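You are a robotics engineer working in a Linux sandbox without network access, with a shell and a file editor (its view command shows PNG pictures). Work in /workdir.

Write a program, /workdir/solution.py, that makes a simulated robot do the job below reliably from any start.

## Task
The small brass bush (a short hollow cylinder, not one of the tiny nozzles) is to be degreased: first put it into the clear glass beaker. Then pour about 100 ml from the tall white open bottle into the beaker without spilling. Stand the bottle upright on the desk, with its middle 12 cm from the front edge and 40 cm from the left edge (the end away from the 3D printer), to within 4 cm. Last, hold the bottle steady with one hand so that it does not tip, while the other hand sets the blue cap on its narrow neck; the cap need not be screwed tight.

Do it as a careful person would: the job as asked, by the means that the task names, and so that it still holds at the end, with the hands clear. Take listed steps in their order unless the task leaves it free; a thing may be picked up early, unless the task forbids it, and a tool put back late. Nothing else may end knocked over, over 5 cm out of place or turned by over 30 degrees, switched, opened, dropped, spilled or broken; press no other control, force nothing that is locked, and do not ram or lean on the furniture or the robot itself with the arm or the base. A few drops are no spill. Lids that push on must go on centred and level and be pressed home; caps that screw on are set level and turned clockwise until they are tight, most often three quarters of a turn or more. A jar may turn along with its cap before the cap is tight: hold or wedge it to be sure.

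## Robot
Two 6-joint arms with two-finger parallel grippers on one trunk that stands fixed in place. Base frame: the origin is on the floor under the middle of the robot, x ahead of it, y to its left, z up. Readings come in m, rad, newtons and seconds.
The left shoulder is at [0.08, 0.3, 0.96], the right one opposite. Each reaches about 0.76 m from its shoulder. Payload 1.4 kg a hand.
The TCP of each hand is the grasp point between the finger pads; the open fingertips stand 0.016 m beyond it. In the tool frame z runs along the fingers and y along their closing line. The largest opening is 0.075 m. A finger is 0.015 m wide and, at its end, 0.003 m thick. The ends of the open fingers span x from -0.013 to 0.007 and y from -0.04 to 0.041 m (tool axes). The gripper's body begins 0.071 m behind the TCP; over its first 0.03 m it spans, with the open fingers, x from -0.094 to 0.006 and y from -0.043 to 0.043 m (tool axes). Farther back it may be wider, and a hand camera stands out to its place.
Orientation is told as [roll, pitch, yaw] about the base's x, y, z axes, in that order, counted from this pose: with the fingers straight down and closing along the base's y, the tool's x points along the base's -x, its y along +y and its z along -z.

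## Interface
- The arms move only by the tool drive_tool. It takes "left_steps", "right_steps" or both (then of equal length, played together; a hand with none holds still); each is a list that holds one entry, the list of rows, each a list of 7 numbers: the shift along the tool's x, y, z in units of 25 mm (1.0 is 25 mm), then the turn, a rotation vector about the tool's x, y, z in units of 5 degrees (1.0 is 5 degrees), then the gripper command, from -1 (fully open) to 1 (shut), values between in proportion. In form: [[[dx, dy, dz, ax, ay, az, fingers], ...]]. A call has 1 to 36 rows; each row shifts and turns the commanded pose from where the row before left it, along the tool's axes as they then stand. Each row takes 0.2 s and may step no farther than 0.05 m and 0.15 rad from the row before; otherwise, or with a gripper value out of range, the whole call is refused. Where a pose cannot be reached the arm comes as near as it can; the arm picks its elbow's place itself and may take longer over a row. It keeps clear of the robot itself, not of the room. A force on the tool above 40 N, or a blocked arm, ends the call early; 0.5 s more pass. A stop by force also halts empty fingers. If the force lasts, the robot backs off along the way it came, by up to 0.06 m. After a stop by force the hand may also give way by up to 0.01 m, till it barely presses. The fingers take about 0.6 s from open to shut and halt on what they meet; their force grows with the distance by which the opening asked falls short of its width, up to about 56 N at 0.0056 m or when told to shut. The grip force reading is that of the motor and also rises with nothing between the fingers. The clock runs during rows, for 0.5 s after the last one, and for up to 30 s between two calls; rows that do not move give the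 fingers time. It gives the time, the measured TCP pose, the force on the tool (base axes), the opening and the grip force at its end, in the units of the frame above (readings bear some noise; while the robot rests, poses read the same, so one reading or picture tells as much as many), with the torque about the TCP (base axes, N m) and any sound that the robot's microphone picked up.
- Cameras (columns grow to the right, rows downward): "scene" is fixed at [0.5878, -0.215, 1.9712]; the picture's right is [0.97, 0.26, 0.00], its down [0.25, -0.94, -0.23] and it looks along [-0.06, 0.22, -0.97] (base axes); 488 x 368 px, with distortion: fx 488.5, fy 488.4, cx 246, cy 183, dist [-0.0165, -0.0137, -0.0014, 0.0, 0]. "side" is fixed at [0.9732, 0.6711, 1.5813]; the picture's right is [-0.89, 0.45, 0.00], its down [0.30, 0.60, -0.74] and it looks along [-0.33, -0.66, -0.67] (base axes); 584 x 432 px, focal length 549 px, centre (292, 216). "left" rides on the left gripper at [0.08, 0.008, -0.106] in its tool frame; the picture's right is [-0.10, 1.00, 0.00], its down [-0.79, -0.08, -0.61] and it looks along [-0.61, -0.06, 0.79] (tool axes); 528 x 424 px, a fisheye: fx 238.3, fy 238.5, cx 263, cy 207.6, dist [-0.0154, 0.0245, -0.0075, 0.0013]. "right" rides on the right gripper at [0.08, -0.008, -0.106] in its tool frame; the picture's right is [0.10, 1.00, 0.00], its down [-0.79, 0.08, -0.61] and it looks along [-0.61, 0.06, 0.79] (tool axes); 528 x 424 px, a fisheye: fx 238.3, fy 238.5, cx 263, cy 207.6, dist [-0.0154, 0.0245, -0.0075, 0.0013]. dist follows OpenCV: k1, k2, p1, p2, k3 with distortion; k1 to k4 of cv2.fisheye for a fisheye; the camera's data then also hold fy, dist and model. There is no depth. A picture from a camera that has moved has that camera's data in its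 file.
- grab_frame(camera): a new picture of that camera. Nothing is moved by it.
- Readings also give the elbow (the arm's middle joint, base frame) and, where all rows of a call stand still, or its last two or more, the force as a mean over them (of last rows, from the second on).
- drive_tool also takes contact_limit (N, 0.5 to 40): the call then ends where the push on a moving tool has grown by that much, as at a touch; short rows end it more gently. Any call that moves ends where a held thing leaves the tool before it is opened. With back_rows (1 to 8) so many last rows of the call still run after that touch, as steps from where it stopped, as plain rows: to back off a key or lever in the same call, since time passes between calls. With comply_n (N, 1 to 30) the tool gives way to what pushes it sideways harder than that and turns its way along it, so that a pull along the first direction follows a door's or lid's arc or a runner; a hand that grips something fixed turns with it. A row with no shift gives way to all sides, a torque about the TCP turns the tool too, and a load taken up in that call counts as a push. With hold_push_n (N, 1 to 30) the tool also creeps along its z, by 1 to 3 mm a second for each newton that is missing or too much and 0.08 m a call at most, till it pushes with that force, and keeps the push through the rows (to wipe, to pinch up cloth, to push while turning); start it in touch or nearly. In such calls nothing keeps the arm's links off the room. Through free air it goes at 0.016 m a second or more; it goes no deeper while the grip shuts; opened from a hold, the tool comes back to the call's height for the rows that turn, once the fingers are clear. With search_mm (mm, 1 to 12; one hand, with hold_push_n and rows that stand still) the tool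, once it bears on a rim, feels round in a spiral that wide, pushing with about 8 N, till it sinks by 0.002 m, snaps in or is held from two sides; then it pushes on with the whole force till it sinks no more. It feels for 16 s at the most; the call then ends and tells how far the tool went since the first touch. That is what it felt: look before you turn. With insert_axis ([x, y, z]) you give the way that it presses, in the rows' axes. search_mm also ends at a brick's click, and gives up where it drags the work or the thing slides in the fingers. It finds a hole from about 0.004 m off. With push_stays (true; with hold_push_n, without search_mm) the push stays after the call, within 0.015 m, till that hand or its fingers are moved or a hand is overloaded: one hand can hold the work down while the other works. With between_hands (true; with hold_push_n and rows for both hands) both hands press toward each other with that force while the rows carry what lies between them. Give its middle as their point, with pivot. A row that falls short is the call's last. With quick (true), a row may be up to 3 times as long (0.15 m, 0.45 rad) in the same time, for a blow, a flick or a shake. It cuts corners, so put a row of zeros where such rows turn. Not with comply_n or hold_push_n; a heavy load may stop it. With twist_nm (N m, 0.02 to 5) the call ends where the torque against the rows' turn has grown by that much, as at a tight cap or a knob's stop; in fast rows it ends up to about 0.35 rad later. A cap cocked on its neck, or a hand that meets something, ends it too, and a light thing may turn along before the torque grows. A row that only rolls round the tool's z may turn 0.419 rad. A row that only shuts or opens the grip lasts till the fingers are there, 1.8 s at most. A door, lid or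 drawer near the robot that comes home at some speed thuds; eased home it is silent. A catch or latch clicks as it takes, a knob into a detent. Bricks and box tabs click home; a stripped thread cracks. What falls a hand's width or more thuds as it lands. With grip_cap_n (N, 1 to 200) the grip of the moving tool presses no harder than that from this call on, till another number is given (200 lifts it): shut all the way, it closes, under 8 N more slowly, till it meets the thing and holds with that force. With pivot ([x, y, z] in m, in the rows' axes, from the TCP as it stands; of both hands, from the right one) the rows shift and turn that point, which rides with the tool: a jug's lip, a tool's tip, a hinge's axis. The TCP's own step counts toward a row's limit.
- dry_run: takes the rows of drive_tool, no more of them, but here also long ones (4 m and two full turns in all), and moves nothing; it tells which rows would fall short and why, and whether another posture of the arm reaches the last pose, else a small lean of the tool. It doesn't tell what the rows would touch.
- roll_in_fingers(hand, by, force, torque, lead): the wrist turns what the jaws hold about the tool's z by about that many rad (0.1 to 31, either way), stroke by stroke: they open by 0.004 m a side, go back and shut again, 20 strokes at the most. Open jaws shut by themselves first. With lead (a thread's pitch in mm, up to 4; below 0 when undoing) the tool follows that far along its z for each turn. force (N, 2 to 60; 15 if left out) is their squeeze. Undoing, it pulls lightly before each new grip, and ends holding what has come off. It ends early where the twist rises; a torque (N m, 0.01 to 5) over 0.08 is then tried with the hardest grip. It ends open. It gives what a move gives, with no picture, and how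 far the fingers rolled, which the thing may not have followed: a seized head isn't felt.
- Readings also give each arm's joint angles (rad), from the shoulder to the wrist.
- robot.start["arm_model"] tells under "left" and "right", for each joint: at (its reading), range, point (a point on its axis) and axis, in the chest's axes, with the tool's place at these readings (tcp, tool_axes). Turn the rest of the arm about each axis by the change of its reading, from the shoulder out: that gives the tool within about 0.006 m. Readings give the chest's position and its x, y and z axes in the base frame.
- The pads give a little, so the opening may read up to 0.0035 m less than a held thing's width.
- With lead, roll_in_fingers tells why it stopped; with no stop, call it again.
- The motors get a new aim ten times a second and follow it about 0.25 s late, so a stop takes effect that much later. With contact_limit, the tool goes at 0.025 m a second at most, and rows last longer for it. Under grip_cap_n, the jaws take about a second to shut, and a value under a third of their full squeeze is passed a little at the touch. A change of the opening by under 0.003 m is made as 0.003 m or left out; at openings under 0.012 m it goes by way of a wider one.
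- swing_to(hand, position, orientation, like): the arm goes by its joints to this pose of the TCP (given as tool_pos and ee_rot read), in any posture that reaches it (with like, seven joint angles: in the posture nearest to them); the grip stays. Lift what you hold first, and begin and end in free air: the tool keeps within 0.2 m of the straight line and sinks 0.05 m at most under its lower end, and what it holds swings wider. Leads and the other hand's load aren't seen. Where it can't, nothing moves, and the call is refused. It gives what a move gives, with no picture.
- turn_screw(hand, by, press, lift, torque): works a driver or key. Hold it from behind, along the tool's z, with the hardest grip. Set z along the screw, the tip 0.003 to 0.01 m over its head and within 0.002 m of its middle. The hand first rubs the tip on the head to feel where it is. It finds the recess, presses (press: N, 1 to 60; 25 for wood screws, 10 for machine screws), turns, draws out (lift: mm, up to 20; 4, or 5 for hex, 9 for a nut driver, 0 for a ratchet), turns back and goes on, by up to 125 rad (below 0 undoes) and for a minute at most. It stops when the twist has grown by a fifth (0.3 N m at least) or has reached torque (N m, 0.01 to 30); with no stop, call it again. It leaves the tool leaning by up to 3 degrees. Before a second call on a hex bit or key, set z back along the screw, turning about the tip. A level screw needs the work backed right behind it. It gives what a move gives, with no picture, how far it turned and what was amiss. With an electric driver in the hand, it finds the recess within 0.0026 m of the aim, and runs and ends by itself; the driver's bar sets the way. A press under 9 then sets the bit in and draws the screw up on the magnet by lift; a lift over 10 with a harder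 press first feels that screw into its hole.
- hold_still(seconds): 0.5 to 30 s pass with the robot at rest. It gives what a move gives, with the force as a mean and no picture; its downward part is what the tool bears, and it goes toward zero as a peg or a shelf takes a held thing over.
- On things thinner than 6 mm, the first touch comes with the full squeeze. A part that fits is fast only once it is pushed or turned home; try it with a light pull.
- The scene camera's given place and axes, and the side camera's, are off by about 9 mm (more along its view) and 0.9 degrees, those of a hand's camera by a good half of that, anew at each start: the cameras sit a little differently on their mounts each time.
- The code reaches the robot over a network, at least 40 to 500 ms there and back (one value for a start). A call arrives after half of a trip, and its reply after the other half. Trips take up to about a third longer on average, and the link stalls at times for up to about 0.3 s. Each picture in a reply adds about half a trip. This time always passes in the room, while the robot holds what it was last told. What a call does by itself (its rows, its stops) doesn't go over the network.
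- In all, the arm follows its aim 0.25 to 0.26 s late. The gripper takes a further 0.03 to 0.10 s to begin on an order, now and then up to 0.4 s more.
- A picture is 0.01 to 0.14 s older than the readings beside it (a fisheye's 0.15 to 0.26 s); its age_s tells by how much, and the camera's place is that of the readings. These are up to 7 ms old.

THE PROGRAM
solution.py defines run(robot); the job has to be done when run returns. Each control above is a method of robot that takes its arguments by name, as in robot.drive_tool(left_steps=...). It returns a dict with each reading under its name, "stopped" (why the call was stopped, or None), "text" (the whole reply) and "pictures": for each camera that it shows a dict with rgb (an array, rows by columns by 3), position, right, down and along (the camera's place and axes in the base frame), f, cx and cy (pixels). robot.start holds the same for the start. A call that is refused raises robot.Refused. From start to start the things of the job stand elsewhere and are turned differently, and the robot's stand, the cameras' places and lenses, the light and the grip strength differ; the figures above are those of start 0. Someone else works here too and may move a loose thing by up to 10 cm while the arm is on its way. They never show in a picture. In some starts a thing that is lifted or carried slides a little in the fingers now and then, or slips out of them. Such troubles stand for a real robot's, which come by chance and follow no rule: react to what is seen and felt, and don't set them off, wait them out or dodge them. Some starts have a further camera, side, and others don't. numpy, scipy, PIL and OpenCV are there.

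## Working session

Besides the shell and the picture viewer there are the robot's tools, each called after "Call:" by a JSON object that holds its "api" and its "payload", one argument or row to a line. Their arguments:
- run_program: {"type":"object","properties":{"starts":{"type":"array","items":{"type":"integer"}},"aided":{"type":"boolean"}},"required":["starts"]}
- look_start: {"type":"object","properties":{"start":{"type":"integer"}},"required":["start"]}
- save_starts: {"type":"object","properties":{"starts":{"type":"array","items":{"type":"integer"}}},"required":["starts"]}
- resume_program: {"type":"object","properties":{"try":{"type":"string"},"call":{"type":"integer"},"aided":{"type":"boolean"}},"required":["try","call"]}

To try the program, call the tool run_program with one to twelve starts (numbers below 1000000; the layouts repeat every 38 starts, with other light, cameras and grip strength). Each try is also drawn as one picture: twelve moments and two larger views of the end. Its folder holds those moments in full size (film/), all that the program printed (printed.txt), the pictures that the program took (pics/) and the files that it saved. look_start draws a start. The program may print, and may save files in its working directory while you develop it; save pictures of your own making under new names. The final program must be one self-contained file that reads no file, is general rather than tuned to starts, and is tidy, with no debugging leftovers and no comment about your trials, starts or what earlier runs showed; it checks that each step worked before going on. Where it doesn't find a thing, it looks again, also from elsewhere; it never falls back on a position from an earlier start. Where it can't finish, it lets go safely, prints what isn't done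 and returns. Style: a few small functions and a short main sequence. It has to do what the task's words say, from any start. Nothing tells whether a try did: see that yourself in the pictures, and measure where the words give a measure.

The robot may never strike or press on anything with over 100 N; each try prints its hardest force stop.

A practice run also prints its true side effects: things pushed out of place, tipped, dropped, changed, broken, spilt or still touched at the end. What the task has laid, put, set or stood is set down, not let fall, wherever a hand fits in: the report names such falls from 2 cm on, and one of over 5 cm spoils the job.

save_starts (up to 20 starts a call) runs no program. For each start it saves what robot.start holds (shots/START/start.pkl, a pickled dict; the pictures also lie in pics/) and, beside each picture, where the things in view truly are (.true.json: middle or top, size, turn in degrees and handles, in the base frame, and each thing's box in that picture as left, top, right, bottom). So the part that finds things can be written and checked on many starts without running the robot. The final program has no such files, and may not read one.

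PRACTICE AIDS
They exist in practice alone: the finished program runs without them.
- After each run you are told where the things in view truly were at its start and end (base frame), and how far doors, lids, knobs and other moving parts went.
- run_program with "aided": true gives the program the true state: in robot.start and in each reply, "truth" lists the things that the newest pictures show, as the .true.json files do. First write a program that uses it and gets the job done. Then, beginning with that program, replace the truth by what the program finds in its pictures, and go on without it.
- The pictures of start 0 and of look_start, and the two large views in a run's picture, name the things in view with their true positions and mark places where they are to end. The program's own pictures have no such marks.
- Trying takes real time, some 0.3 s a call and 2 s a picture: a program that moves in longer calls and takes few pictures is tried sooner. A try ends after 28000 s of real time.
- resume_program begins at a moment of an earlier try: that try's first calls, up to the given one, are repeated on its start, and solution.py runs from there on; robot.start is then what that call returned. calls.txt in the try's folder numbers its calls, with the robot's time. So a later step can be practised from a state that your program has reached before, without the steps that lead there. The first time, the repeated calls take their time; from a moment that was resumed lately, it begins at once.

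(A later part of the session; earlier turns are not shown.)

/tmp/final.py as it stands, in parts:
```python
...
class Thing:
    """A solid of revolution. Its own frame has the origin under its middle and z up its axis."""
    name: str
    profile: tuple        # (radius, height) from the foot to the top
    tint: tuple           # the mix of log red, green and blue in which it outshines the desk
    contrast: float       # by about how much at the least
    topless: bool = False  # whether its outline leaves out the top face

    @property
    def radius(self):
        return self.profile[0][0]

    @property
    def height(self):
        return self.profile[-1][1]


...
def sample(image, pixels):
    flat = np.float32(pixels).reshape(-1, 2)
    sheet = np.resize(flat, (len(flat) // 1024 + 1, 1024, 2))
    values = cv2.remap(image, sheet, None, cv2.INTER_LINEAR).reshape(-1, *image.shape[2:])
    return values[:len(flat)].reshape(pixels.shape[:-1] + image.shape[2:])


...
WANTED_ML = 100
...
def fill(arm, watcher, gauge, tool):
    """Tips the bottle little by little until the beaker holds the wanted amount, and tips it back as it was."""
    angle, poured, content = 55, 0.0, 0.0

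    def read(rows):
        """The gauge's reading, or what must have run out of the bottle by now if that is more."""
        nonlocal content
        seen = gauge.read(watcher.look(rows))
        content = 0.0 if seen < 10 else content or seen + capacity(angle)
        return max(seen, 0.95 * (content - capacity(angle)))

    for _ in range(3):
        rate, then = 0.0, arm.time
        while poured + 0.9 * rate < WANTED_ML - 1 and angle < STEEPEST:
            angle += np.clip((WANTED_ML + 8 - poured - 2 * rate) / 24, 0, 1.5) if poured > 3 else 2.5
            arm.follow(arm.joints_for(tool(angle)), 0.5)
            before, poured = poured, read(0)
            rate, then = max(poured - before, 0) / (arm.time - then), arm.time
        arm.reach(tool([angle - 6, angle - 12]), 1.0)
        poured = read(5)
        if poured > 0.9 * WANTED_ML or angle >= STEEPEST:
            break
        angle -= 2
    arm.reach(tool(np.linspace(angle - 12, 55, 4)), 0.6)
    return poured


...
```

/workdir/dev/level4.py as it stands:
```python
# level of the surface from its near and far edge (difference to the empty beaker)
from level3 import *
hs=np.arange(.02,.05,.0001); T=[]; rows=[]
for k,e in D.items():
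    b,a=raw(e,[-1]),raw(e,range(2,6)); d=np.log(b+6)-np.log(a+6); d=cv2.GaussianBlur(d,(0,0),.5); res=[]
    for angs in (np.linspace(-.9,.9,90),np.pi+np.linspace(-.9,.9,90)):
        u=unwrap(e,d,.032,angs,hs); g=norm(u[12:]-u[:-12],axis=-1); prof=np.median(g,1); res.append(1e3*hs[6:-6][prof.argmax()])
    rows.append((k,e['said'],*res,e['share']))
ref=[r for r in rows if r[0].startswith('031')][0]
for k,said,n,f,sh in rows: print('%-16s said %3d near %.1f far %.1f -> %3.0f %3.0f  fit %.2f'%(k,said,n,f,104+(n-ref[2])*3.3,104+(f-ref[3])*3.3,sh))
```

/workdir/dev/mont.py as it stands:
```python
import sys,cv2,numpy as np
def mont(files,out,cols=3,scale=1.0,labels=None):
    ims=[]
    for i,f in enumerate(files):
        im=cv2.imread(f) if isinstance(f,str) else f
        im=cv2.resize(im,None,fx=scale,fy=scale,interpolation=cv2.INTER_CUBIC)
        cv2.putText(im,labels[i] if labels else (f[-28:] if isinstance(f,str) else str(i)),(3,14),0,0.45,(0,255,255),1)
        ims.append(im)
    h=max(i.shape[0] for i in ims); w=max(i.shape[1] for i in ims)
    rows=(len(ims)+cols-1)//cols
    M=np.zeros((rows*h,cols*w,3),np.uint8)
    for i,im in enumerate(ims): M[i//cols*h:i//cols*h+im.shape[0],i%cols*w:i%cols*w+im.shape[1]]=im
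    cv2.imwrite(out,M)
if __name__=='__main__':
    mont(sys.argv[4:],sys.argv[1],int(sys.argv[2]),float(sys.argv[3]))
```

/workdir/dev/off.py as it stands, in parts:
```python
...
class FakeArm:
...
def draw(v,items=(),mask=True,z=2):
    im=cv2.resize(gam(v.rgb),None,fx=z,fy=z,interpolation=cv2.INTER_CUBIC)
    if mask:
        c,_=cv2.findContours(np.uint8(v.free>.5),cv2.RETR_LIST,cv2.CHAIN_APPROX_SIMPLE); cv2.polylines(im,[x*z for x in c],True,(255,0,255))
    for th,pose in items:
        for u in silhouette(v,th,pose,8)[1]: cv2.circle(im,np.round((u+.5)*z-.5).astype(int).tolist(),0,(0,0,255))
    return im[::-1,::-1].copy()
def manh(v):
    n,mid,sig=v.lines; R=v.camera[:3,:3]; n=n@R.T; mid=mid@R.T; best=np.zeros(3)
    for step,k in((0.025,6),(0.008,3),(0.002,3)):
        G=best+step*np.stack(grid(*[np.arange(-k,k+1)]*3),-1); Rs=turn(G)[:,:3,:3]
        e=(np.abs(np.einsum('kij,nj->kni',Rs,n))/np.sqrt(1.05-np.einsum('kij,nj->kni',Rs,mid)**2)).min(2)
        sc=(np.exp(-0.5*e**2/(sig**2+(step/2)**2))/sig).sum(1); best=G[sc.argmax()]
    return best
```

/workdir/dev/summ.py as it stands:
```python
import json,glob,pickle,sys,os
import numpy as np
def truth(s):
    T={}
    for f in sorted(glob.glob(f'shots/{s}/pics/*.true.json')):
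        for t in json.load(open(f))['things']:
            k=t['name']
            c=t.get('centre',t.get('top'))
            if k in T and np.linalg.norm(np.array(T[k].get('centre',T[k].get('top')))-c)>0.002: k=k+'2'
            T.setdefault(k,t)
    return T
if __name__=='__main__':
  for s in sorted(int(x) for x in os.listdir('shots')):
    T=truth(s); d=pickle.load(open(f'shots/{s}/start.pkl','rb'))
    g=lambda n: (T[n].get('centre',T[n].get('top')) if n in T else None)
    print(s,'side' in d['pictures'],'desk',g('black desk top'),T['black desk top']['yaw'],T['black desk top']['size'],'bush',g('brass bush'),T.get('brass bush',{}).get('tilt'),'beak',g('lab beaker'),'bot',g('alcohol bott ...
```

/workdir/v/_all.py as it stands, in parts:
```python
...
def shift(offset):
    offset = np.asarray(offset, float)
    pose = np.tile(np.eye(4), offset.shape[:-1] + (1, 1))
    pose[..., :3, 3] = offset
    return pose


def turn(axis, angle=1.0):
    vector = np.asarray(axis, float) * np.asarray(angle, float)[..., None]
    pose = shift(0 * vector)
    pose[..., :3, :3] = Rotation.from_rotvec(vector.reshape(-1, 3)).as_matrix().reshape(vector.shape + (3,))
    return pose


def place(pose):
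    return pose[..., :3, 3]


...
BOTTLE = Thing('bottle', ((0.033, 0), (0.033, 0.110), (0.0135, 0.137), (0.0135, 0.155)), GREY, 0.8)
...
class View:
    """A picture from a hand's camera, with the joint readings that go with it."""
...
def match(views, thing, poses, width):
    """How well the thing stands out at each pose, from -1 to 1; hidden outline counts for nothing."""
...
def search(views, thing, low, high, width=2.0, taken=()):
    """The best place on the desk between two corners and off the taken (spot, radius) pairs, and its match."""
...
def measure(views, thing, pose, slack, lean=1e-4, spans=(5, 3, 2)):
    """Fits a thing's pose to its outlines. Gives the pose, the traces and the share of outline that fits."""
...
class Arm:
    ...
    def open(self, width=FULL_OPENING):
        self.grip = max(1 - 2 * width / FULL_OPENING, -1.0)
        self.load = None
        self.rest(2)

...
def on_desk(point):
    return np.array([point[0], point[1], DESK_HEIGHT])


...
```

```bash
cd /workdir && ls runs/029_start993325/pics | grep png | tail -22 | tr '\n' ' '; python3 - <<'EOF'
import sys,glob; sys.path.insert(0,'dev')
import cv2,numpy as np
F=sorted(glob.glob('runs/029_start993325/pics/*.png'))[-18:-6]
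T=[]
for f in F:
    im=cv2.imread(f)[::-1,::-1]; im=(255*(im/255.)**.7).astype(np.uint8); im=cv2.resize(im,None,fx=.6,fy=.6,interpolation=cv2.INTER_AREA); cv2.putText(im,f.split('/')[-1],(3,14),0,.5,(0,255,0)); T.append(im)
cv2.imwrite('v/a.png',np.vstack([np.hstack(T[i:i+4]) for i in (0,4,8)]))
EOF
```

```text
212_left.png 217_left.png 230_right.png 245_right.png 253_right.png 258_left.png 261_left.png 265_left.png 271_right.png 273_right.png 278_right.png 288_left.png 290_left.png 297_left.png 300_left.png 303_left.png 306_left.png 308_left.png 311_left.png 314_left.png 316_left.png 321_left.png 
```

View /workdir/v/a.png

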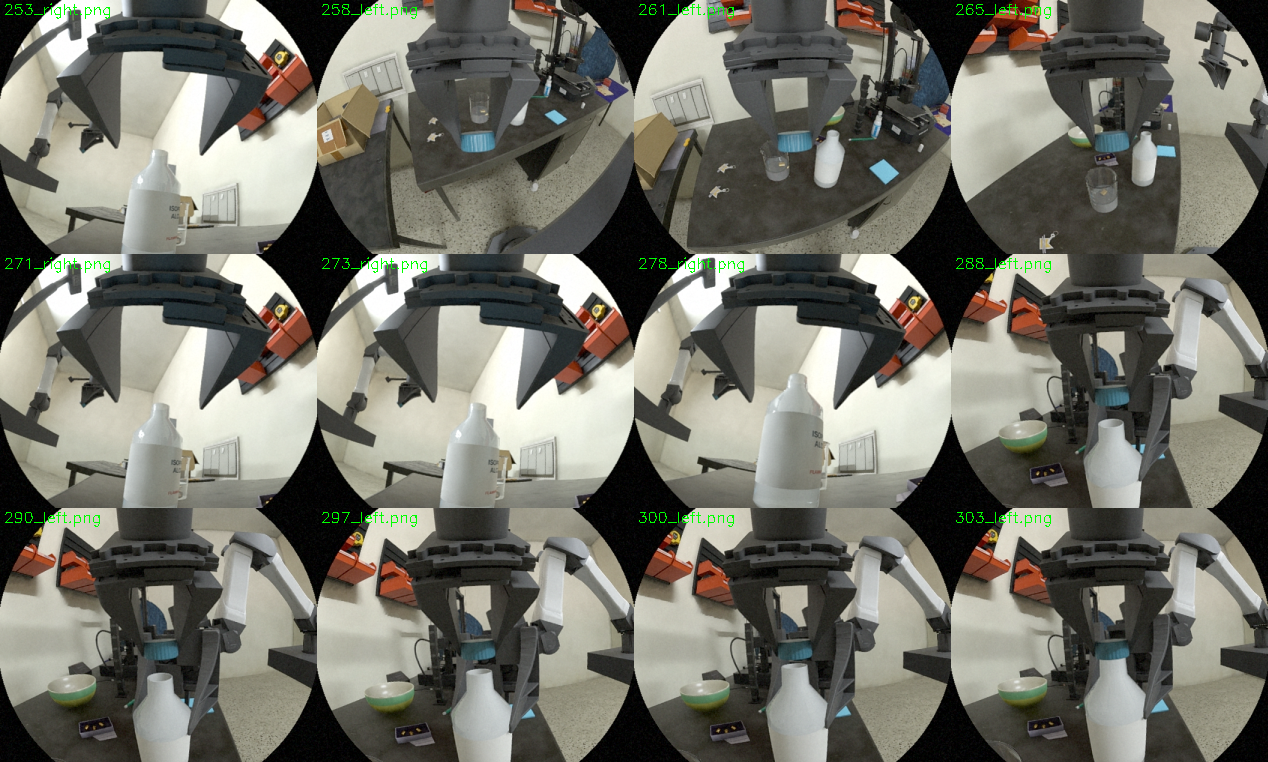

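```bash
cd /workdir && for k in "watch bottle" "glance bottle" "watch beaker" "glance beaker" "watch cap" "glance cap" "watch brass bush" "glance brass bush"; do grep -h "$k" runs/02[1238]_*/dbg.txt runs/03*/dbg.txt | sed "s/$k//" | python3 -c "
import sys,numpy as np
L=[l.split() for l in sys.stdin]; a=np.array([[float(l[0]),float(l[1]),l[2]=='None'] for l in L])
print('$k',len(a),'none',int(a[:,2].sum()),'score q',np.quantile(a[:,0],[0,.03,.1,.5]).round(2),'share q',np.quantile(a[:,1],[0,.03,.1,.5]).round(2),'| none:',a[a[:,2]>0][:8,:2].tolist())"; done; grep -h "  neck" runs/02[38]_*/dbg.txt | sed 's/.*\] \(0\.[0-9]*\) cap off.*/\1/' | sort -n | head -8 | tr '\n' ' '; grep -h SETBACK runs/02[1238]_*/dbg.txt | sort | uniq -c
```

```text
watch bottle 101 none 0 score q [0.36 0.41 0.47 0.57] share q [0.43 0.47 0.52 0.66] | none: []
glance bottle 188 none 3 score q [0.36 0.42 0.46 0.56] share q [0.28 0.45 0.52 0.67] | none: [[0.45, 0.28], [0.46, 0.41], [0.36, 0.28]]
watch beaker 86 none 3 score q [0.27 0.47 0.58 0.84] share q [0.3  0.44 0.51 0.68] | none: [[0.58, 0.37], [0.84, 0.42], [0.27, 0.3]]
glance beaker 40 none 0 score q [0.68 0.71 0.77 0.9 ] share q [0.48 0.5  0.53 0.61] | none: []
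watch cap 41 none 0 score q [1. 1. 1. 1.] share q [0.75 0.89 0.91 0.97] | none: []
glance cap 82 none 0 score q [0.84 0.88 0.91 1.  ] share q [0.57 0.59 0.63 0.94] | none: []
watch brass bush 60 none 6 score q [0.91 0.96 0.97 1.  ] share q [0.13 0.16 0.26 0.76] | none: [[0.96, 0.18], [0.96, 0.19], [0.97, 0.13], [0.96, 0.16], [0.96, 0.21], [0.97, 0.14]]
glance brass bush 94 none 4 score q [0.   0.01 1.   1.  ] share q [0.   0.   0.66 0.77] | none: [[0.01, 0.0], [0.01, 0.0], [-0.0, 0.0], [0.01, 0.0]]
0.36 0.41 0.5 0.52 0.52 0.53 0.53 0.53       4 SETBACK the beaker is not where it was
      1 SETBACK the beaker is out of reach of the hand that holds the bush
      2 SETBACK the bottle does not stay in the fingers
      3 SETBACK the bottle is not reached
      2 SETBACK the brass bush does not stay in the fingers
      4 SETBACK the brass bush is not reached
     13 SETBACK the brass bush is not where it was
      8 SETBACK the cap does not sink over the neck
      1 SETBACK the cap is not seen on the bottle
      1 SETBACK the neck is not in plain sight
```

```bash
cd /workdir && cat > dev/t52.py <<'EOF'
from off import *
import json
from PIL import Image
def load(f):
    p=json.load(open(f)); p['rgb']=np.array(Image.open(f[:-4]+'png').convert('RGB')); return p
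st=pickle.load(open('shots/5/start.pkl','rb')); arm=FakeArm('right',st); T=[]
for n in (253,271,273):
    v=View(arm,load('runs/029_start993325/pics/%d_right.json'%n),.075); C=v.camera; C2=shift(place(C))@turn(manh(v))@shift(-place(C))@C
    v.__class__=type('W',(View,),{'camera':C2}); foot=np.array([.518,-.099,.75]); w=np.clip(.9/norm(foot-place(C)),2,6)
    best=max(((match([v],BOTTLE,shift(np.array([foot+[x,y,z]])),w)[0],x,y,z) for x in np.arange(-.03,.031,.003) for y in np.arange(-.03,.031,.006) for z in (-.01,0,.01)))
    pose,tr,share=measure([v],BOTTLE,shift(foot+best[1:]),.005,spans=(8,5,3,2)); print(n,w,np.round(best,3),share)
    f2,r=search([v],BOTTLE,foot[:2]-.13,foot[:2]+.13,w,[(on_desk(place(C)),.04)]); print('  rival',(1e3*(f2-foot)),r)
    T.append(draw(v,[(BOTTLE,pose)])[380:,330:730])
cv2.imwrite('v/a.png',np.hstack(T))
EOF
cd dev; python3 t52.py
```

```text
253 4.26357507230763 [  0.4  -0.0  -0.0   0.0] 0.4316204664125506
  rival [ -0.0   2.0   0.0] 0.41077971769635985
271 4.306242770047497 [  0.4   0.0  -0.0   0.0] 0.23135508802440843
  rival [ -0.0  13.5   0.0] 0.38339212936811606
273 4.307647306245295 [  0.4  -0.0  -0.0   0.0] 0.5503419802323015
  rival [ -5.0 -13.5   0.0] 0.40015904327607255
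```

View /workdir/v/a.png

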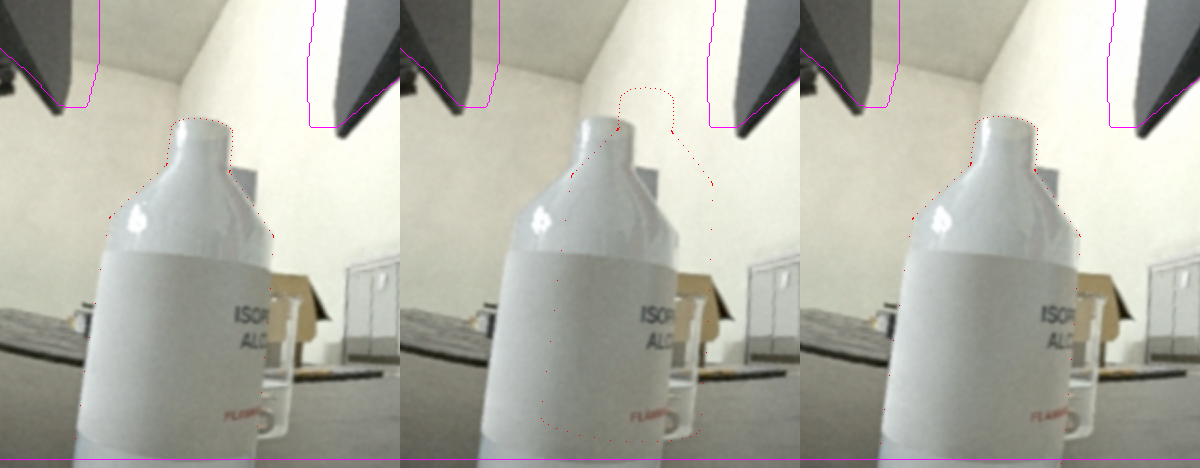

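```bash
cd /workdir && python3 - <<'EOF'
import sys; sys.path.insert(0,'dev'); from ed import *
sub(B,"while poured + 0.9 * rate < WANTED_ML - 1 and","while poured + 0.9 * rate < WANTED_ML - 2 and")
sub(B,"np.clip((WANTED_ML + 8 - poured - 2 * rate) / 24, 0, 1.5)","np.clip((WANTED_ML + 4 - poured - 3 * rate) / 24, 0, 1.5)")
sub(V,"    topless: bool = False  # whether","    topless: bool = False   # whether")
sub(V,"    profile: tuple        # (","    profile: tuple          # (")
sub(V,"    tint: tuple           # the","    tint: tuple             # the")
sub(V,"    contrast: float       # by","    contrast: float         # by")
EOF
python3 dev/final.py && cp solution.py dev/final_v2.py && diff dev/final_v1.py solution.py | grep -c '^>' ; python3 -c "
import random; random.seed(2512); s=random.sample(range(1000,1000000),12); print(s,[x%38 for x in s])"; (timeout 500 python3 dev/mock.py 7 > /tmp/m3b.txt 2>&1 & timeout 500 python3 dev/mock.py 27 slide:bottle:9 > /tmp/m9b.txt 2>&1; wait); tail -n 5 /tmp/m3b.txt /tmp/m9b.txt | cut -c1-200
```

```text
unused: ['run']
 long seat_cap 32
1654 lines; longest 120 ; over 120: 0
6
[757006, 779345, 125425, 385292, 505030, 661053, 677179, 294461, 36397, 232413, 680190, 121724] [8, 3, 25, 10, 10, 5, 19, 37, 31, 5, 28, 10]
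==> /tmp/m3b.txt <==
Poured about 94 ml.
  grip cap [ -2.6   5.0  10.5]
  grip bottle [ -0.1   0.0  88.0]
The job is done.
mock 7 calls 202 pics 67 cpu 79 | bush in True ml 92 goal off 5 seated True held [None, None]

==> /tmp/m9b.txt <==
Poured about 97 ml.
  grip cap [ -4.1   4.0  10.5]
  grip bottle [ -0.3   1.0 101.0]
The job is done.
mock 27 calls 209 pics 69 cpu 80 | bush in True ml 94 goal off 5 seated True held [None, None]
```

```bash
python3 -c "
import random; random.seed(2512); done={3,29,0,32,2,5,33,17,4,31}; s=[]
while len(s)<12:
    x=random.randrange(1000,1000000)
    if x%38 not in done: done.add(x%38); s.append(x)
print(s,[x%38 for x in s])"
```

```text
[757006, 125425, 385292, 677179, 294461, 680190, 462608, 926603, 632063, 350205, 885604, 995198] [8, 25, 10, 19, 37, 28, 34, 11, 9, 35, 14, 16]
```

Call:
{"api": "run_program", "payload": {
  "starts": [757006,125425,385292,677179,294461,680190,462608,926603,632063,350205,885604,995198],
  "aided": false
}}

```text
start 757006: the program ran to its end; ended at 578 s after 305 calls; force stops 0; side effects: none; picture: runs/032_start757006/film.png
truly, at the start (base frame, m): brass bush middle [0.715, -0.087, 0.758], turned -162.0 degrees; lab beaker middle [0.475, -0.045, 0.797], turned 28.0 degrees; alcohol bottle middle [0.479, -0.252, 0.827], turned -172.0 degrees; black desk top top [0.65, -0.13, 0.75], turned -90.0 degrees; alcohol bottle cap middle [0.42, -0.131, 0.758], turned -90.0 degrees; sticky note middle [0.412, -0.334, 0.754], its own corners [[0.371, -0.3, 0.753], [0.377, -0.375, 0.753], [0.452, -0.369, 0.754], [0.446, -0.294, 0.754]], 100% lying open; sticky note pad middle [0.411, -0.335, 0.751], turned -85.0 degrees; rubber grommet middle [0.48, 0.373, 0.753],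 turned 0.0 degrees; pennant key tag middle [0.508, 0.158, 0.753], turned -137.0 degrees; spray button middle [0.578, -0.44, 0.858], slid to -0.0 (shut 0.0, open 0.004); pencil middle [0.577, -0.374, 0.754], turned -108.0 degrees; spray bottle middle [0.578, -0.44, 0.798], turned -142.0 degrees; printed test tower middle [0.636, -0.388, 0.871], turned -82.0 degrees; nozzle packet middle [0.618, -0.202, 0.757], turned -140.0 degrees; pennant key tag middle [0.6, 0.137, 0.753], turned -142.0 degrees; spray cap middle [0.406, -0.578, 0.764], turned -90.0 degrees
truly, at the end (base frame, m): brass bush middle [0.479, -0.039, 0.762], turned -148.0 degrees; lab beaker middle [0.475, -0.045, 0.797], turned 28.0 degrees; alcohol bottle middle [0.471, -0.145, 0.827], turned -97.0 degrees; black desk top top [0.65, -0.13, 0.75], turned -90.0 degrees; alcohol bottle cap middle [0.471, -0.145, 0.903], turned 173.0 degrees; sticky note middle [0.412, -0.334, 0.754], its own corners [[0.371, -0.3, 0.753], [0.377, -0.375, 0.753], [0.452, -0.369, 0.754], [0.446, -0.294, 0.754]], 100% lying open; sticky note pad middle [0.411, -0.335, 0.751], turned -85.0 degrees; rubber grommet middle [0.48, 0.373, 0.753], turned 0.0 degrees; spray button middle [0.578, -0.44, 0.858], slid to -0.0 (shut 0.0, open 0.004); spray cap middle [0.406, -0.578, 0.764], turned -90.0 degrees; taped box flap middle [0.523, 0.587, 0.878], turned to 238.0 degrees (shut 0.0, open 255.0); pennant key tag middle [0.508, 0.158, 0.753], turned -137.0 degrees; spray bottle middle [0.578, -0.44, 0.798], turned -142.0 degrees; printed test tower middle [0.636, -0.388, 0.871], turned -82.0 degrees; print head lead middle [0.616, -0.559, 1.046]; pencil middle [0.577, -0.374, 0.754], turned -108.0 degrees
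truly, parts that move: spray button slides from 0 (shut) to 4 (open) mm: -0 at the start, -0 to -0 on the way, -0 at the end; gantry end stop slides from 0 (shut) to 2 (open) mm: -0 at the start, -0 to -0 on the way, -0 at the end; head end stop slides from 0 (shut) to 2 (open) mm: -0 at the start, -0 to -0 on the way, -0 at the end; taped box flap turns from 0 (shut) to 255 (open) degrees: 238 at the start, 238 to 238 on the way, 238 at the end; right box flap turns from 0 (shut) to 255 (open) degrees: 246 at the start, 246 to 246 on the way, 246 at the end
Poured about 108 ml.
Setback: the bottle is not reached.
The job is done.

start 125425: the program ran to its end; ended at 663 s after 429 calls; force stops 0; side effects: none; picture: runs/032_start125425/film.png
truly, at the start (base frame, m): brass bush middle [0.77, 0.174, 0.758], turned 84.0 degrees; lab beaker middle [0.678, 0.072, 0.797], turned -10.0 degrees; alcohol bottle middle [0.527, -0.076, 0.827], turned -9.0 degrees; black desk top top [0.75, -0.03, 0.75], turned -90.0 degrees; alcohol bottle cap middle [0.52, 0.077, 0.758], turned -90.0 degrees; sticky note middle [0.512, -0.234, 0.754], its own corners [[0.471, -0.2, 0.753], [0.477, -0.275, 0.753], [0.552, -0.269, 0.754], [0.546, -0.194, 0.754]], 100% lying open; sticky note pad middle [0.511, -0.235, 0.751], turned -85.0 degrees; spray cap middle [0.506, -0.478, 0.764], turned -90.0 degrees; pennant key tag middle [0.608, 0.258, 0.753], turned -137.0 degrees; rubber grommet middle [0.58, 0.473, 0.753], turned 0.0 degrees; spray button middle [0.678, -0.34, 0.858], slid to -0.0 (shut 0.0, open 0.004); spray bottle middle [0.678, -0.34, 0.798], turned -142.0 degrees; pencil middle [0.677, -0.274, 0.754], turned -108.0 degrees; pennant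 key tag middle [0.7, 0.237, 0.753], turned -142.0 degrees; printed test tower middle [0.736, -0.288, 0.871], turned -82.0 degrees; print head middle [0.688, -0.528, 0.925], slid to 0.0 (shut 0.0, open 0.17)
truly, at the end (base frame, m): brass bush middle [0.685, 0.074, 0.762], turned 92.0 degrees; lab beaker middle [0.678, 0.072, 0.797], turned -10.0 degrees; alcohol bottle middle [0.58, -0.066, 0.827], turned 8.0 degrees; black desk top top [0.75, -0.03, 0.75], turned -90.0 degrees; alcohol bottle cap middle [0.58, -0.066, 0.903], turned -60.0 degrees; sticky note middle [0.512, -0.234, 0.754], its own corners [[0.471, -0.2, 0.753], [0.477, -0.275, 0.753], [0.552, -0.269, 0.754], [0.546, -0.194, 0.754]], 100% lying open; sticky note pad middle [0.511, -0.235, 0.751], turned -85.0 degrees; spray cap middle [0.506, -0.478, 0.764], turned -90.0 degrees; rubber grommet middle [0.58, 0.473, 0.753], turned 0.0 degrees; spray button middle [0.678, -0.34, 0.858], slid to -0.0 (shut 0.0, open 0.004); pennant key tag middle [0.608, 0.258, 0.753], turned -137.0 degrees
truly, parts that move: spray button slides from 0 (shut) to 4 (open) mm: -0 at the start, -0 to -0 on the way, -0 at the end; print head slides from 0 (shut) to 170 (open) mm: 0 at the start, 0 to 0 on the way, 0 at the end; gantry end stop slides from 0 (shut) to 2 (open) mm: -0 at the start, -0 to -0 on the way, -0 at the end; right box flap turns from 0 (shut) to 255 (open) degrees: 246 at the start, 246 to 246 on the way, 246 at the end; taped box flap turns from 0 (shut) to 255 (open) degrees: 238 at the start, 238 to 238 on the way, 238 at the end
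Poured about 98 ml.
Setback: the bottle is not reached.
Setback: the bottle is not reached.
The job is done.

start 385292: the program ran to its end; ended at 718 s after 469 calls; force stops 0; side effects: none; picture: runs/032_start385292/film.png
truly, at the start (base frame, m): brass bush middle [0.66, 0.036, 0.758], turned 175.0 degrees; lab beaker middle [0.592, 0.095, 0.797], turned -5.0 degrees; alcohol bottle middle [0.475, -0.171, 0.827], turned 165.0 degrees; black desk top top [0.7, -0.08, 0.75], turned -90.0 degrees; alcohol bottle cap middle [0.47, 0.02, 0.758], turned -90.0 degrees; sticky note middle [0.462, -0.284, 0.754], its own corners [[0.421, -0.25, 0.753], [0.427, -0.325, 0.753], [0.502, -0.319, 0.754], [0.496, -0.244, 0.754]], 100% lying open; sticky note pad middle [0.461, -0.285, 0.751], turned -85.0 degrees; rubber grommet middle [0.53, 0.423, 0.753], turned 0.0 degrees; pennant key tag middle [0.558, 0.208, 0.753], turned -137.0 degrees; spray button middle [0.628, -0.39, 0.858], slid to -0.0 (shut 0.0, open 0.004); spray cap middle [0.456, -0.528, 0.764], turned -90.0 degrees; spray bottle middle [0.628, -0.39, 0.798], turned -142.0 degrees; pencil middle [0.627, -0.324, 0.754], turned -108.0 degrees; printed test tower middle [0.686, -0.338, 0.871], turned -82.0 degrees; pennant key tag middle [0.65, 0.187, 0.753], turned -142.0 degrees; nozzle packet middle [0.668, -0.152, 0.757], turned -140.0 degrees
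truly, at the end (base frame, m): brass bush middle [0.6, 0.098, 0.762], turned -178.0 degrees; lab beaker middle [0.592, 0.095, 0.797], turned -5.0 degrees; alcohol bottle middle [0.519, -0.098, 0.827], turned -149.0 degrees; black desk top top [0.7, -0.08, 0.75], turned -90.0 degrees; alcohol bottle cap middle [0.519, -0.098, 0.903], turned -98.0 degrees; sticky note middle [0.462, -0.284, 0.754], its own corners [[0.421, -0.25, 0.753], [0.427, -0.325, 0.753], [0.502, -0.319, 0.754], [0.496, -0.244, 0.754]], 100% lying open; sticky note pad middle [0.462, -0.284, 0.751], turned -85.0 degrees; spray cap middle [0.456, -0.528, 0.764], turned -90.0 degrees; rubber grommet middle [0.53, 0.423, 0.753], turned 0.0 degrees; spray button middle [0.628, -0.39, 0.858], slid to -0.0 (shut 0.0, open 0.004); pennant key tag middle [0.558, 0.208, 0.753], turned -137.0 degrees; spray bottle middle [0.628, -0.39, 0.798], turned -142.0 degrees; print head lead middle [0.666, -0.509, 1.046]; printed test tower middle [0.686, -0.338, 0.871], turned -82.0 degrees
truly, parts that move: spray button slides from 0 (shut) to 4 (open) mm: -0 at the start, -0 to -0 on the way, -0 at the end; head end stop slides from 0 (shut) to 2 (open) mm: -0 at the start, -0 to -0 on the way, -0 at the end; gantry end stop slides from 0 (shut) to 2 (open) mm: -0 at the start, -0 to -0 on the way, -0 at the end; print head slides from 0 (shut) to 170 (open) mm: 0 at the start, 0 to 0 on the way, 0 at the end; right box flap turns from 0 (shut) to 255 (open) degrees: 246 at the start, 246 to 246 on the way, 246 at the end; printer gantry slides from 0 (shut) to 200 (open) mm: -0 at the start, -0 to -0 on the way, -0 at the end; printer power switch turns from -12 (shut) to 12 (open) degrees: -12 at the start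, -12 to -12 on the way, -12 at the end
Poured about 102 ml.
Setback: the cap does not sink over the neck.
The job is done.

start 677179: the program ran to its end; ended at 447 s after 288 calls; force stops 0; side effects: none; picture: runs/032_start677179/film.png
truly, at the start (base frame, m): brass bush middle [0.576, -0.035, 0.758], turned 105.0 degrees; lab beaker middle [0.545, 0.075, 0.797], turned -166.0 degrees; alcohol bottle middle [0.52, -0.165, 0.827], turned -82.0 degrees; black desk top top [0.65, -0.08, 0.75], turned -90.0 degrees; alcohol bottle cap middle [0.454, -0.02, 0.758], turned -90.0 degrees; sticky note middle [0.412, -0.284, 0.754], its own corners [[0.371, -0.25, 0.753], [0.377, -0.325, 0.753], [0.452, -0.319, 0.754], [0.446, -0.244, 0.754]], 100% lying open; sticky note pad middle [0.411, -0.285, 0.751], turned -85.0 degrees; pennant key tag middle [0.508, 0.208, 0.753], turned -137.0 degrees; rubber grommet middle [0.48, 0.423, 0.753], turned 0.0 degrees; spray button middle [0.578, -0.39, 0.858], slid to -0.0 (shut 0.0, open 0.004); spray bottle middle [0.578, -0.39, 0.798], turned -142.0 degrees; pencil middle [0.577, -0.324, 0.754], turned -108.0 degrees; printed test tower middle [0.636, -0.338, 0.871], turned -82.0 degrees; spray cap middle [0.406, -0.528, 0.764], turned -90.0 degrees; pennant key tag middle [0.6, 0.187, 0.753], turned -142.0 degrees; nozzle packet middle [0.618, -0.152, 0.757], turned -140.0 degrees
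truly, at the end (base frame, m): brass bush middle [0.551, 0.066, 0.762], turned 62.0 degrees; lab beaker middle [0.544, 0.076, 0.797], turned -166.0 degrees; alcohol bottle middle [0.473, -0.096, 0.827], turned -28.0 degrees; black desk top top [0.65, -0.08, 0.75], turned -90.0 degrees; alcohol bottle cap middle [0.473, -0.096, 0.903], turned -144.0 degrees; sticky note middle [0.412, -0.284, 0.754], its own corners [[0.371, -0.25, 0.753], [0.377, -0.325, 0.753], [0.452, -0.319, 0.754], [0.446, -0.244, 0.754]], 100% lying open; sticky note pad middle [0.411, -0.285, 0.751], turned -85.0 degrees; spray cap middle [0.406, -0.528, 0.764], turned -90.0 degrees; rubber grommet middle [0.48, 0.423, 0.753], turned 0.0 degrees; spray button middle [0.578, -0.39, 0.858], slid to -0.0 (shut 0.0, open 0.004); pennant key tag middle [0.508, 0.208, 0.753], turned -137.0 degrees; print head lead middle [0.616, -0.509, 1.046]; spray bottle middle [0.578, -0.39, 0.798], turned -142.0 degrees; printed test tower middle [0.636, -0.338, 0.871], turned -82.0 degrees; pencil middle [0.577, -0.324, 0.754], turned -108.0 degrees; print head middle [0.588, -0.578, 0.925], slid to 0.0 (shut 0.0, open 0.17)
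truly, parts that move: spray button slides from 0 (shut) to 4 (open) mm: -0 at the start, -0 to -0 on the way, -0 at the end; head end stop slides from 0 (shut) to 2 (open) mm: -0 at the start, -0 to -0 on the way, -0 at the end; gantry end stop slides from 0 (shut) to 2 (open) mm: -0 at the start, -0 to -0 on the way, -0 at the end; print head slides from 0 (shut) to 170 (open) mm: 0 at the start, 0 to 0 on the way, 0 at the end; taped box flap turns from 0 (shut) to 255 (open) degrees: 238 at the start, 238 to 238 on the way, 238 at the end; right box flap turns from 0 (shut) to 255 (open) degrees: 246 at the start, 246 to 246 on the way, 246 at the end; printer power switch turns from -12 (shut) to 12 (open) degrees: -12 at the start, -12 to -12 on the way, -12 at the end; printer gantry slides from 0 (shut) to 200 (open) mm: -0 at the start, -0 to -0 on the way, -0 at the end
Poured about 105 ml.
The job is done.

start 294461: the program ran to its end; ended at 535 s after 269 calls; force stops 0; side effects: none; picture: runs/032_start294461/film.png
truly, at the start (base frame, m): brass bush middle [0.718, 0.052, 0.758], turned -14.0 degrees; lab beaker middle [0.448, 0.073, 0.797], turned 142.0 degrees; alcohol bottle middle [0.428, -0.151, 0.827], turned 16.0 degrees; black desk top top [0.65, -0.03, 0.75], turned -90.0 degrees; alcohol bottle cap middle [0.42, -0.033, 0.758], turned -90.0 degrees; sticky note middle [0.412, -0.234, 0.754], its own corners [[0.371, -0.2, 0.753], [0.377, -0.275, 0.753], [0.452, -0.269, 0.754], [0.446, -0.194, 0.754]], 100% lying open; sticky note pad middle [0.411, -0.235, 0.751], turned -85.0 degrees; pennant key tag middle [0.508, 0.258, 0.753], turned -137.0 degrees; spray button middle [0.578, -0.34, 0.858], slid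 to -0.0 (shut 0.0, open 0.004); spray bottle middle [0.578, -0.34, 0.798], turned -142.0 degrees; spray cap middle [0.406, -0.478, 0.764], turned -90.0 degrees; pencil middle [0.577, -0.274, 0.754], turned -108.0 degrees; rubber grommet middle [0.48, 0.473, 0.753], turned 0.0 degrees; printed test tower middle [0.636, -0.288, 0.871], turned -82.0 degrees; pennant key tag middle [0.6, 0.237, 0.753], turned -142.0 degrees; head end stop middle [0.605, -0.481, 0.942], slid to -0.0 (shut 0.0, open 0.002)
truly, at the end (base frame, m): brass bush middle [0.45, 0.058, 0.762], turned -160.0 degrees; lab beaker middle [0.447, 0.073, 0.797], turned 141.0 degrees; alcohol bottle middle [0.471, -0.048, 0.827], turned -3.0 degrees; black desk top top [0.65, -0.03, 0.75], turned -90.0 degrees; alcohol bottle cap middle [0.471, -0.048, 0.903], turned 157.0 degrees; sticky note middle [0.412, -0.234, 0.754], its own corners [[0.371, -0.2, 0.753], [0.377, -0.275, 0.753], [0.452, -0.269, 0.754], [0.446, -0.194, 0.754]], 100% lying open; sticky note pad middle [0.411, -0.235, 0.751], turned -85.0 degrees; spray cap middle [0.406, -0.478, 0.764], turned -90.0 degrees; spray button middle [0.578, -0.34, 0.858], slid to -0.0 (shut 0.0, open 0.004); print head lead middle [0.616, -0.459, 1.046]; pennant key tag middle [0.508, 0.258, 0.753], turned -137.0 degrees; rubber grommet middle [0.48, 0.473, 0.753], turned 0.0 degrees; spray bottle middle [0.578, -0.34, 0.798], turned -142.0 degrees; print head middle [0.588, -0.528, 0.925], slid to 0.0 (shut 0.0, open 0.17); printed test tower middle [0.636, -0.288, 0.871], turned -82.0 degrees; pencil middle [0.577, -0.274, 0.754], turned -108.0 degrees
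truly, parts that move: spray button slides from 0 (shut) to 4 (open) mm: -0 at the start, -0 to -0 on the way, -0 at the end; head end stop slides from 0 (shut) to 2 (open) mm: -0 at the start, -0 to -0 on the way, -0 at the end; gantry end stop slides from 0 (shut) to 2 (open) mm: -0 at the start, -0 to -0 on the way, -0 at the end; print head slides from 0 (shut) to 170 (open) mm: 0 at the start, 0 to 0 on the way, 0 at the end; printer gantry slides from 0 (shut) to 200 (open) mm: -0 at the start, -0 to -0 on the way, -0 at the end; printer power switch turns from -12 (shut) to 12 (open) degrees: -12 at the start, -12 to -12 on the way, -12 at the end
Poured about 98 ml.
The job is done.

start 680190: the program ran to its end; ended at 592 s after 387 calls; force stops 0; side effects: none; picture: runs/032_start680190/film.png
truly, at the start (base frame, m): brass bush middle [0.655, 0.182, 0.758], turned -68.0 degrees; lab beaker middle [0.611, 0.086, 0.797], turned 8.0 degrees; alcohol bottle middle [0.562, -0.111, 0.827], turned -15.0 degrees; black desk top top [0.7, -0.03, 0.75], turned -90.0 degrees; alcohol bottle cap middle [0.47, 0.002, 0.758], turned -90.0 degrees; sticky note middle [0.462, -0.234, 0.754], its own corners [[0.421, -0.2, 0.753], [0.427, -0.275, 0.753], [0.502, -0.269, 0.754], [0.496, -0.194, 0.754]], 100% lying open; sticky note pad middle [0.461, -0.235, 0.751], turned -85.0 degrees; pennant key tag middle [0.558, 0.258, 0.753], turned -137.0 degrees; spray cap middle [0.456, -0.478, 0.764], turned -90.0 degrees; spray button middle [0.628, -0.34, 0.858], slid to -0.0 (shut 0.0, open 0.004); spray bottle middle [0.628, -0.34, 0.798], turned -142.0 degrees; rubber grommet middle [0.53, 0.473, 0.753], turned 0.0 degrees; pencil middle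 [0.627, -0.274, 0.754], turned -108.0 degrees; printed test tower middle [0.686, -0.288, 0.871], turned -82.0 degrees; pennant key tag middle [0.65, 0.237, 0.753], turned -142.0 degrees; head end stop middle [0.655, -0.481, 0.942], slid to -0.0 (shut 0.0, open 0.002)
truly, at the end (base frame, m): brass bush middle [0.603, 0.088, 0.762], turned -78.0 degrees; lab beaker middle [0.611, 0.086, 0.797], turned 8.0 degrees; alcohol bottle middle [0.523, -0.05, 0.827], turned 8.0 degrees; black desk top top [0.7, -0.03, 0.75], turned -90.0 degrees; alcohol bottle cap middle [0.523, -0.05, 0.903], turned -138.0 degrees; sticky note middle [0.462, -0.234, 0.754], its own corners [[0.421, -0.2, 0.753], [0.427, -0.275, 0.753], [0.502, -0.269, 0.754], [0.496, -0.194, 0.754]], 100% lying open; sticky note pad middle [0.461, -0.235, 0.751], turned -85.0 degrees; spray cap middle [0.456, -0.478, 0.764], turned -90.0 degrees; spray button middle [0.628, -0.34, 0.858], slid to -0.0 (shut 0.0, open 0.004); rubber grommet middle [0.53, 0.473, 0.753], turned 0.0 degrees; pennant key tag middle [0.558, 0.258, 0.753], turned -137.0 degrees; print head lead middle [0.666, -0.459, 1.046]; spray bottle middle [0.628, -0.34, 0.798], turned -142.0 degrees; print head middle [0.638, -0.528, 0.925], slid to 0.0 (shut 0.0, open 0.17); printed test tower middle [0.686, -0.288, 0.871], turned -82.0 degrees
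truly, parts that move: spray button slides from 0 (shut) to 4 (open) mm: -0 at the start, -0 to -0 on the way, -0 at the end; head end stop slides from 0 (shut) to 2 (open) mm: -0 at the start, -0 to -0 on the way, -0 at the end; print head slides from 0 (shut) to 170 (open) mm: 0 at the start, 0 to 0 on the way, 0 at the end; gantry end stop slides from 0 (shut) to 2 (open) mm: -0 at the start, -0 to -0 on the way, -0 at the end; right box flap turns from 0 (shut) to 255 (open) degrees: 246 at the start, 246 to 246 on the way, 246 at the end; printer power switch turns from -12 (shut) to 12 (open) degrees: -12 at the start, -12 to -12 on the way, -12 at the end; printer gantry slides from 0 (shut) to 200 (open) mm: -0 at the start, -0 to -0 on the way, -0 at the end
Setback: the brass bush is not reached.
Setback: the brass bush is not where it was.
Setback: the bottle is not where it was.
Setback: the bottle does not stay in the fingers.
Poured about 106 ml.
The job is done.

start 462608: the program ran to its end; ended at 131 s after 61 calls; force stops 0; side effects: none; picture: runs/032_start462608/film.png
truly, at the start (base frame, m): brass bush middle [0.751, 0.127, 0.758], turned -22.0 degrees; lab beaker middle [0.574, 0.01, 0.797], turned 8.0 degrees; alcohol bottle middle [0.398, -0.083, 0.827], turned 145.0 degrees; black desk top top [0.65, -0.08, 0.75], turned -90.0 degrees; alcohol bottle cap middle [0.489, -0.02, 0.758], turned -90.0 degrees; sticky note middle [0.412, -0.284, 0.754], its own corners [[0.371, -0.25, 0.753], [0.377, -0.325, 0.753], [0.452, -0.319, 0.754], [0.446, -0.244, 0.754]], 100% lying open; sticky note pad middle [0.411, -0.285, 0.751], turned -85.0 degrees; pennant key tag middle [0.508, 0.208, 0.753], turned -137.0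 degrees; rubber grommet middle [0.48, 0.423, 0.753], turned 0.0 degrees; spray button middle [0.578, -0.39, 0.858], slid to -0.0 (shut 0.0, open 0.004); spray bottle middle [0.578, -0.39, 0.798], turned -142.0 degrees; pencil middle [0.577, -0.324, 0.754], turned -108.0 degrees; printed test tower middle [0.636, -0.338, 0.871], turned -82.0 degrees; spray cap middle [0.406, -0.528, 0.764], turned -90.0 degrees; pennant key tag middle [0.6, 0.187, 0.753], turned -142.0 degrees; nozzle packet middle [0.618, -0.152, 0.757], turned -140.0 degrees
truly, at the end (base frame, m): brass bush middle [0.815, 0.067, 0.758], turned -28.0 degrees; lab beaker middle [0.574, 0.01, 0.797], turned 8.0 degrees; alcohol bottle middle [0.398, -0.083, 0.827], turned 145.0 degrees; black desk top top [0.65, -0.08, 0.75], turned -90.0 degrees; alcohol bottle cap middle [0.489, -0.02, 0.758], turned -90.0 degrees; sticky note middle [0.412, -0.284, 0.754], its own corners [[0.371, -0.25, 0.753], [0.377, -0.325, 0.753], [0.452, -0.319, 0.754], [0.446, -0.244, 0.754]], 100% lying open; sticky note pad middle [0.411, -0.285, 0.751], turned -85.0 degrees; spray cap middle [0.406, -0.528, 0.764], turned -90.0 degrees; spray button middle [0.578, -0.39, 0.858], slid to -0.0 (shut 0.0, open 0.004); rubber grommet middle [0.48, 0.423, 0.753], turned 0.0 degrees; pennant key tag middle [0.508, 0.208, 0.753], turned -137.0 degrees; print head lead middle [0.616, -0.509, 1.046]; spray bottle middle [0.578, -0.39, 0.798], turned -142.0 degrees; printed test tower middle [0.636, -0.338, 0.871], turned -82.0 degrees; pencil middle [0.577, -0.324, 0.754], turned -108.0 degrees; print head middle [0.588, -0.578, 0.925], slid to 0.0 (shut 0.0, open 0.17)
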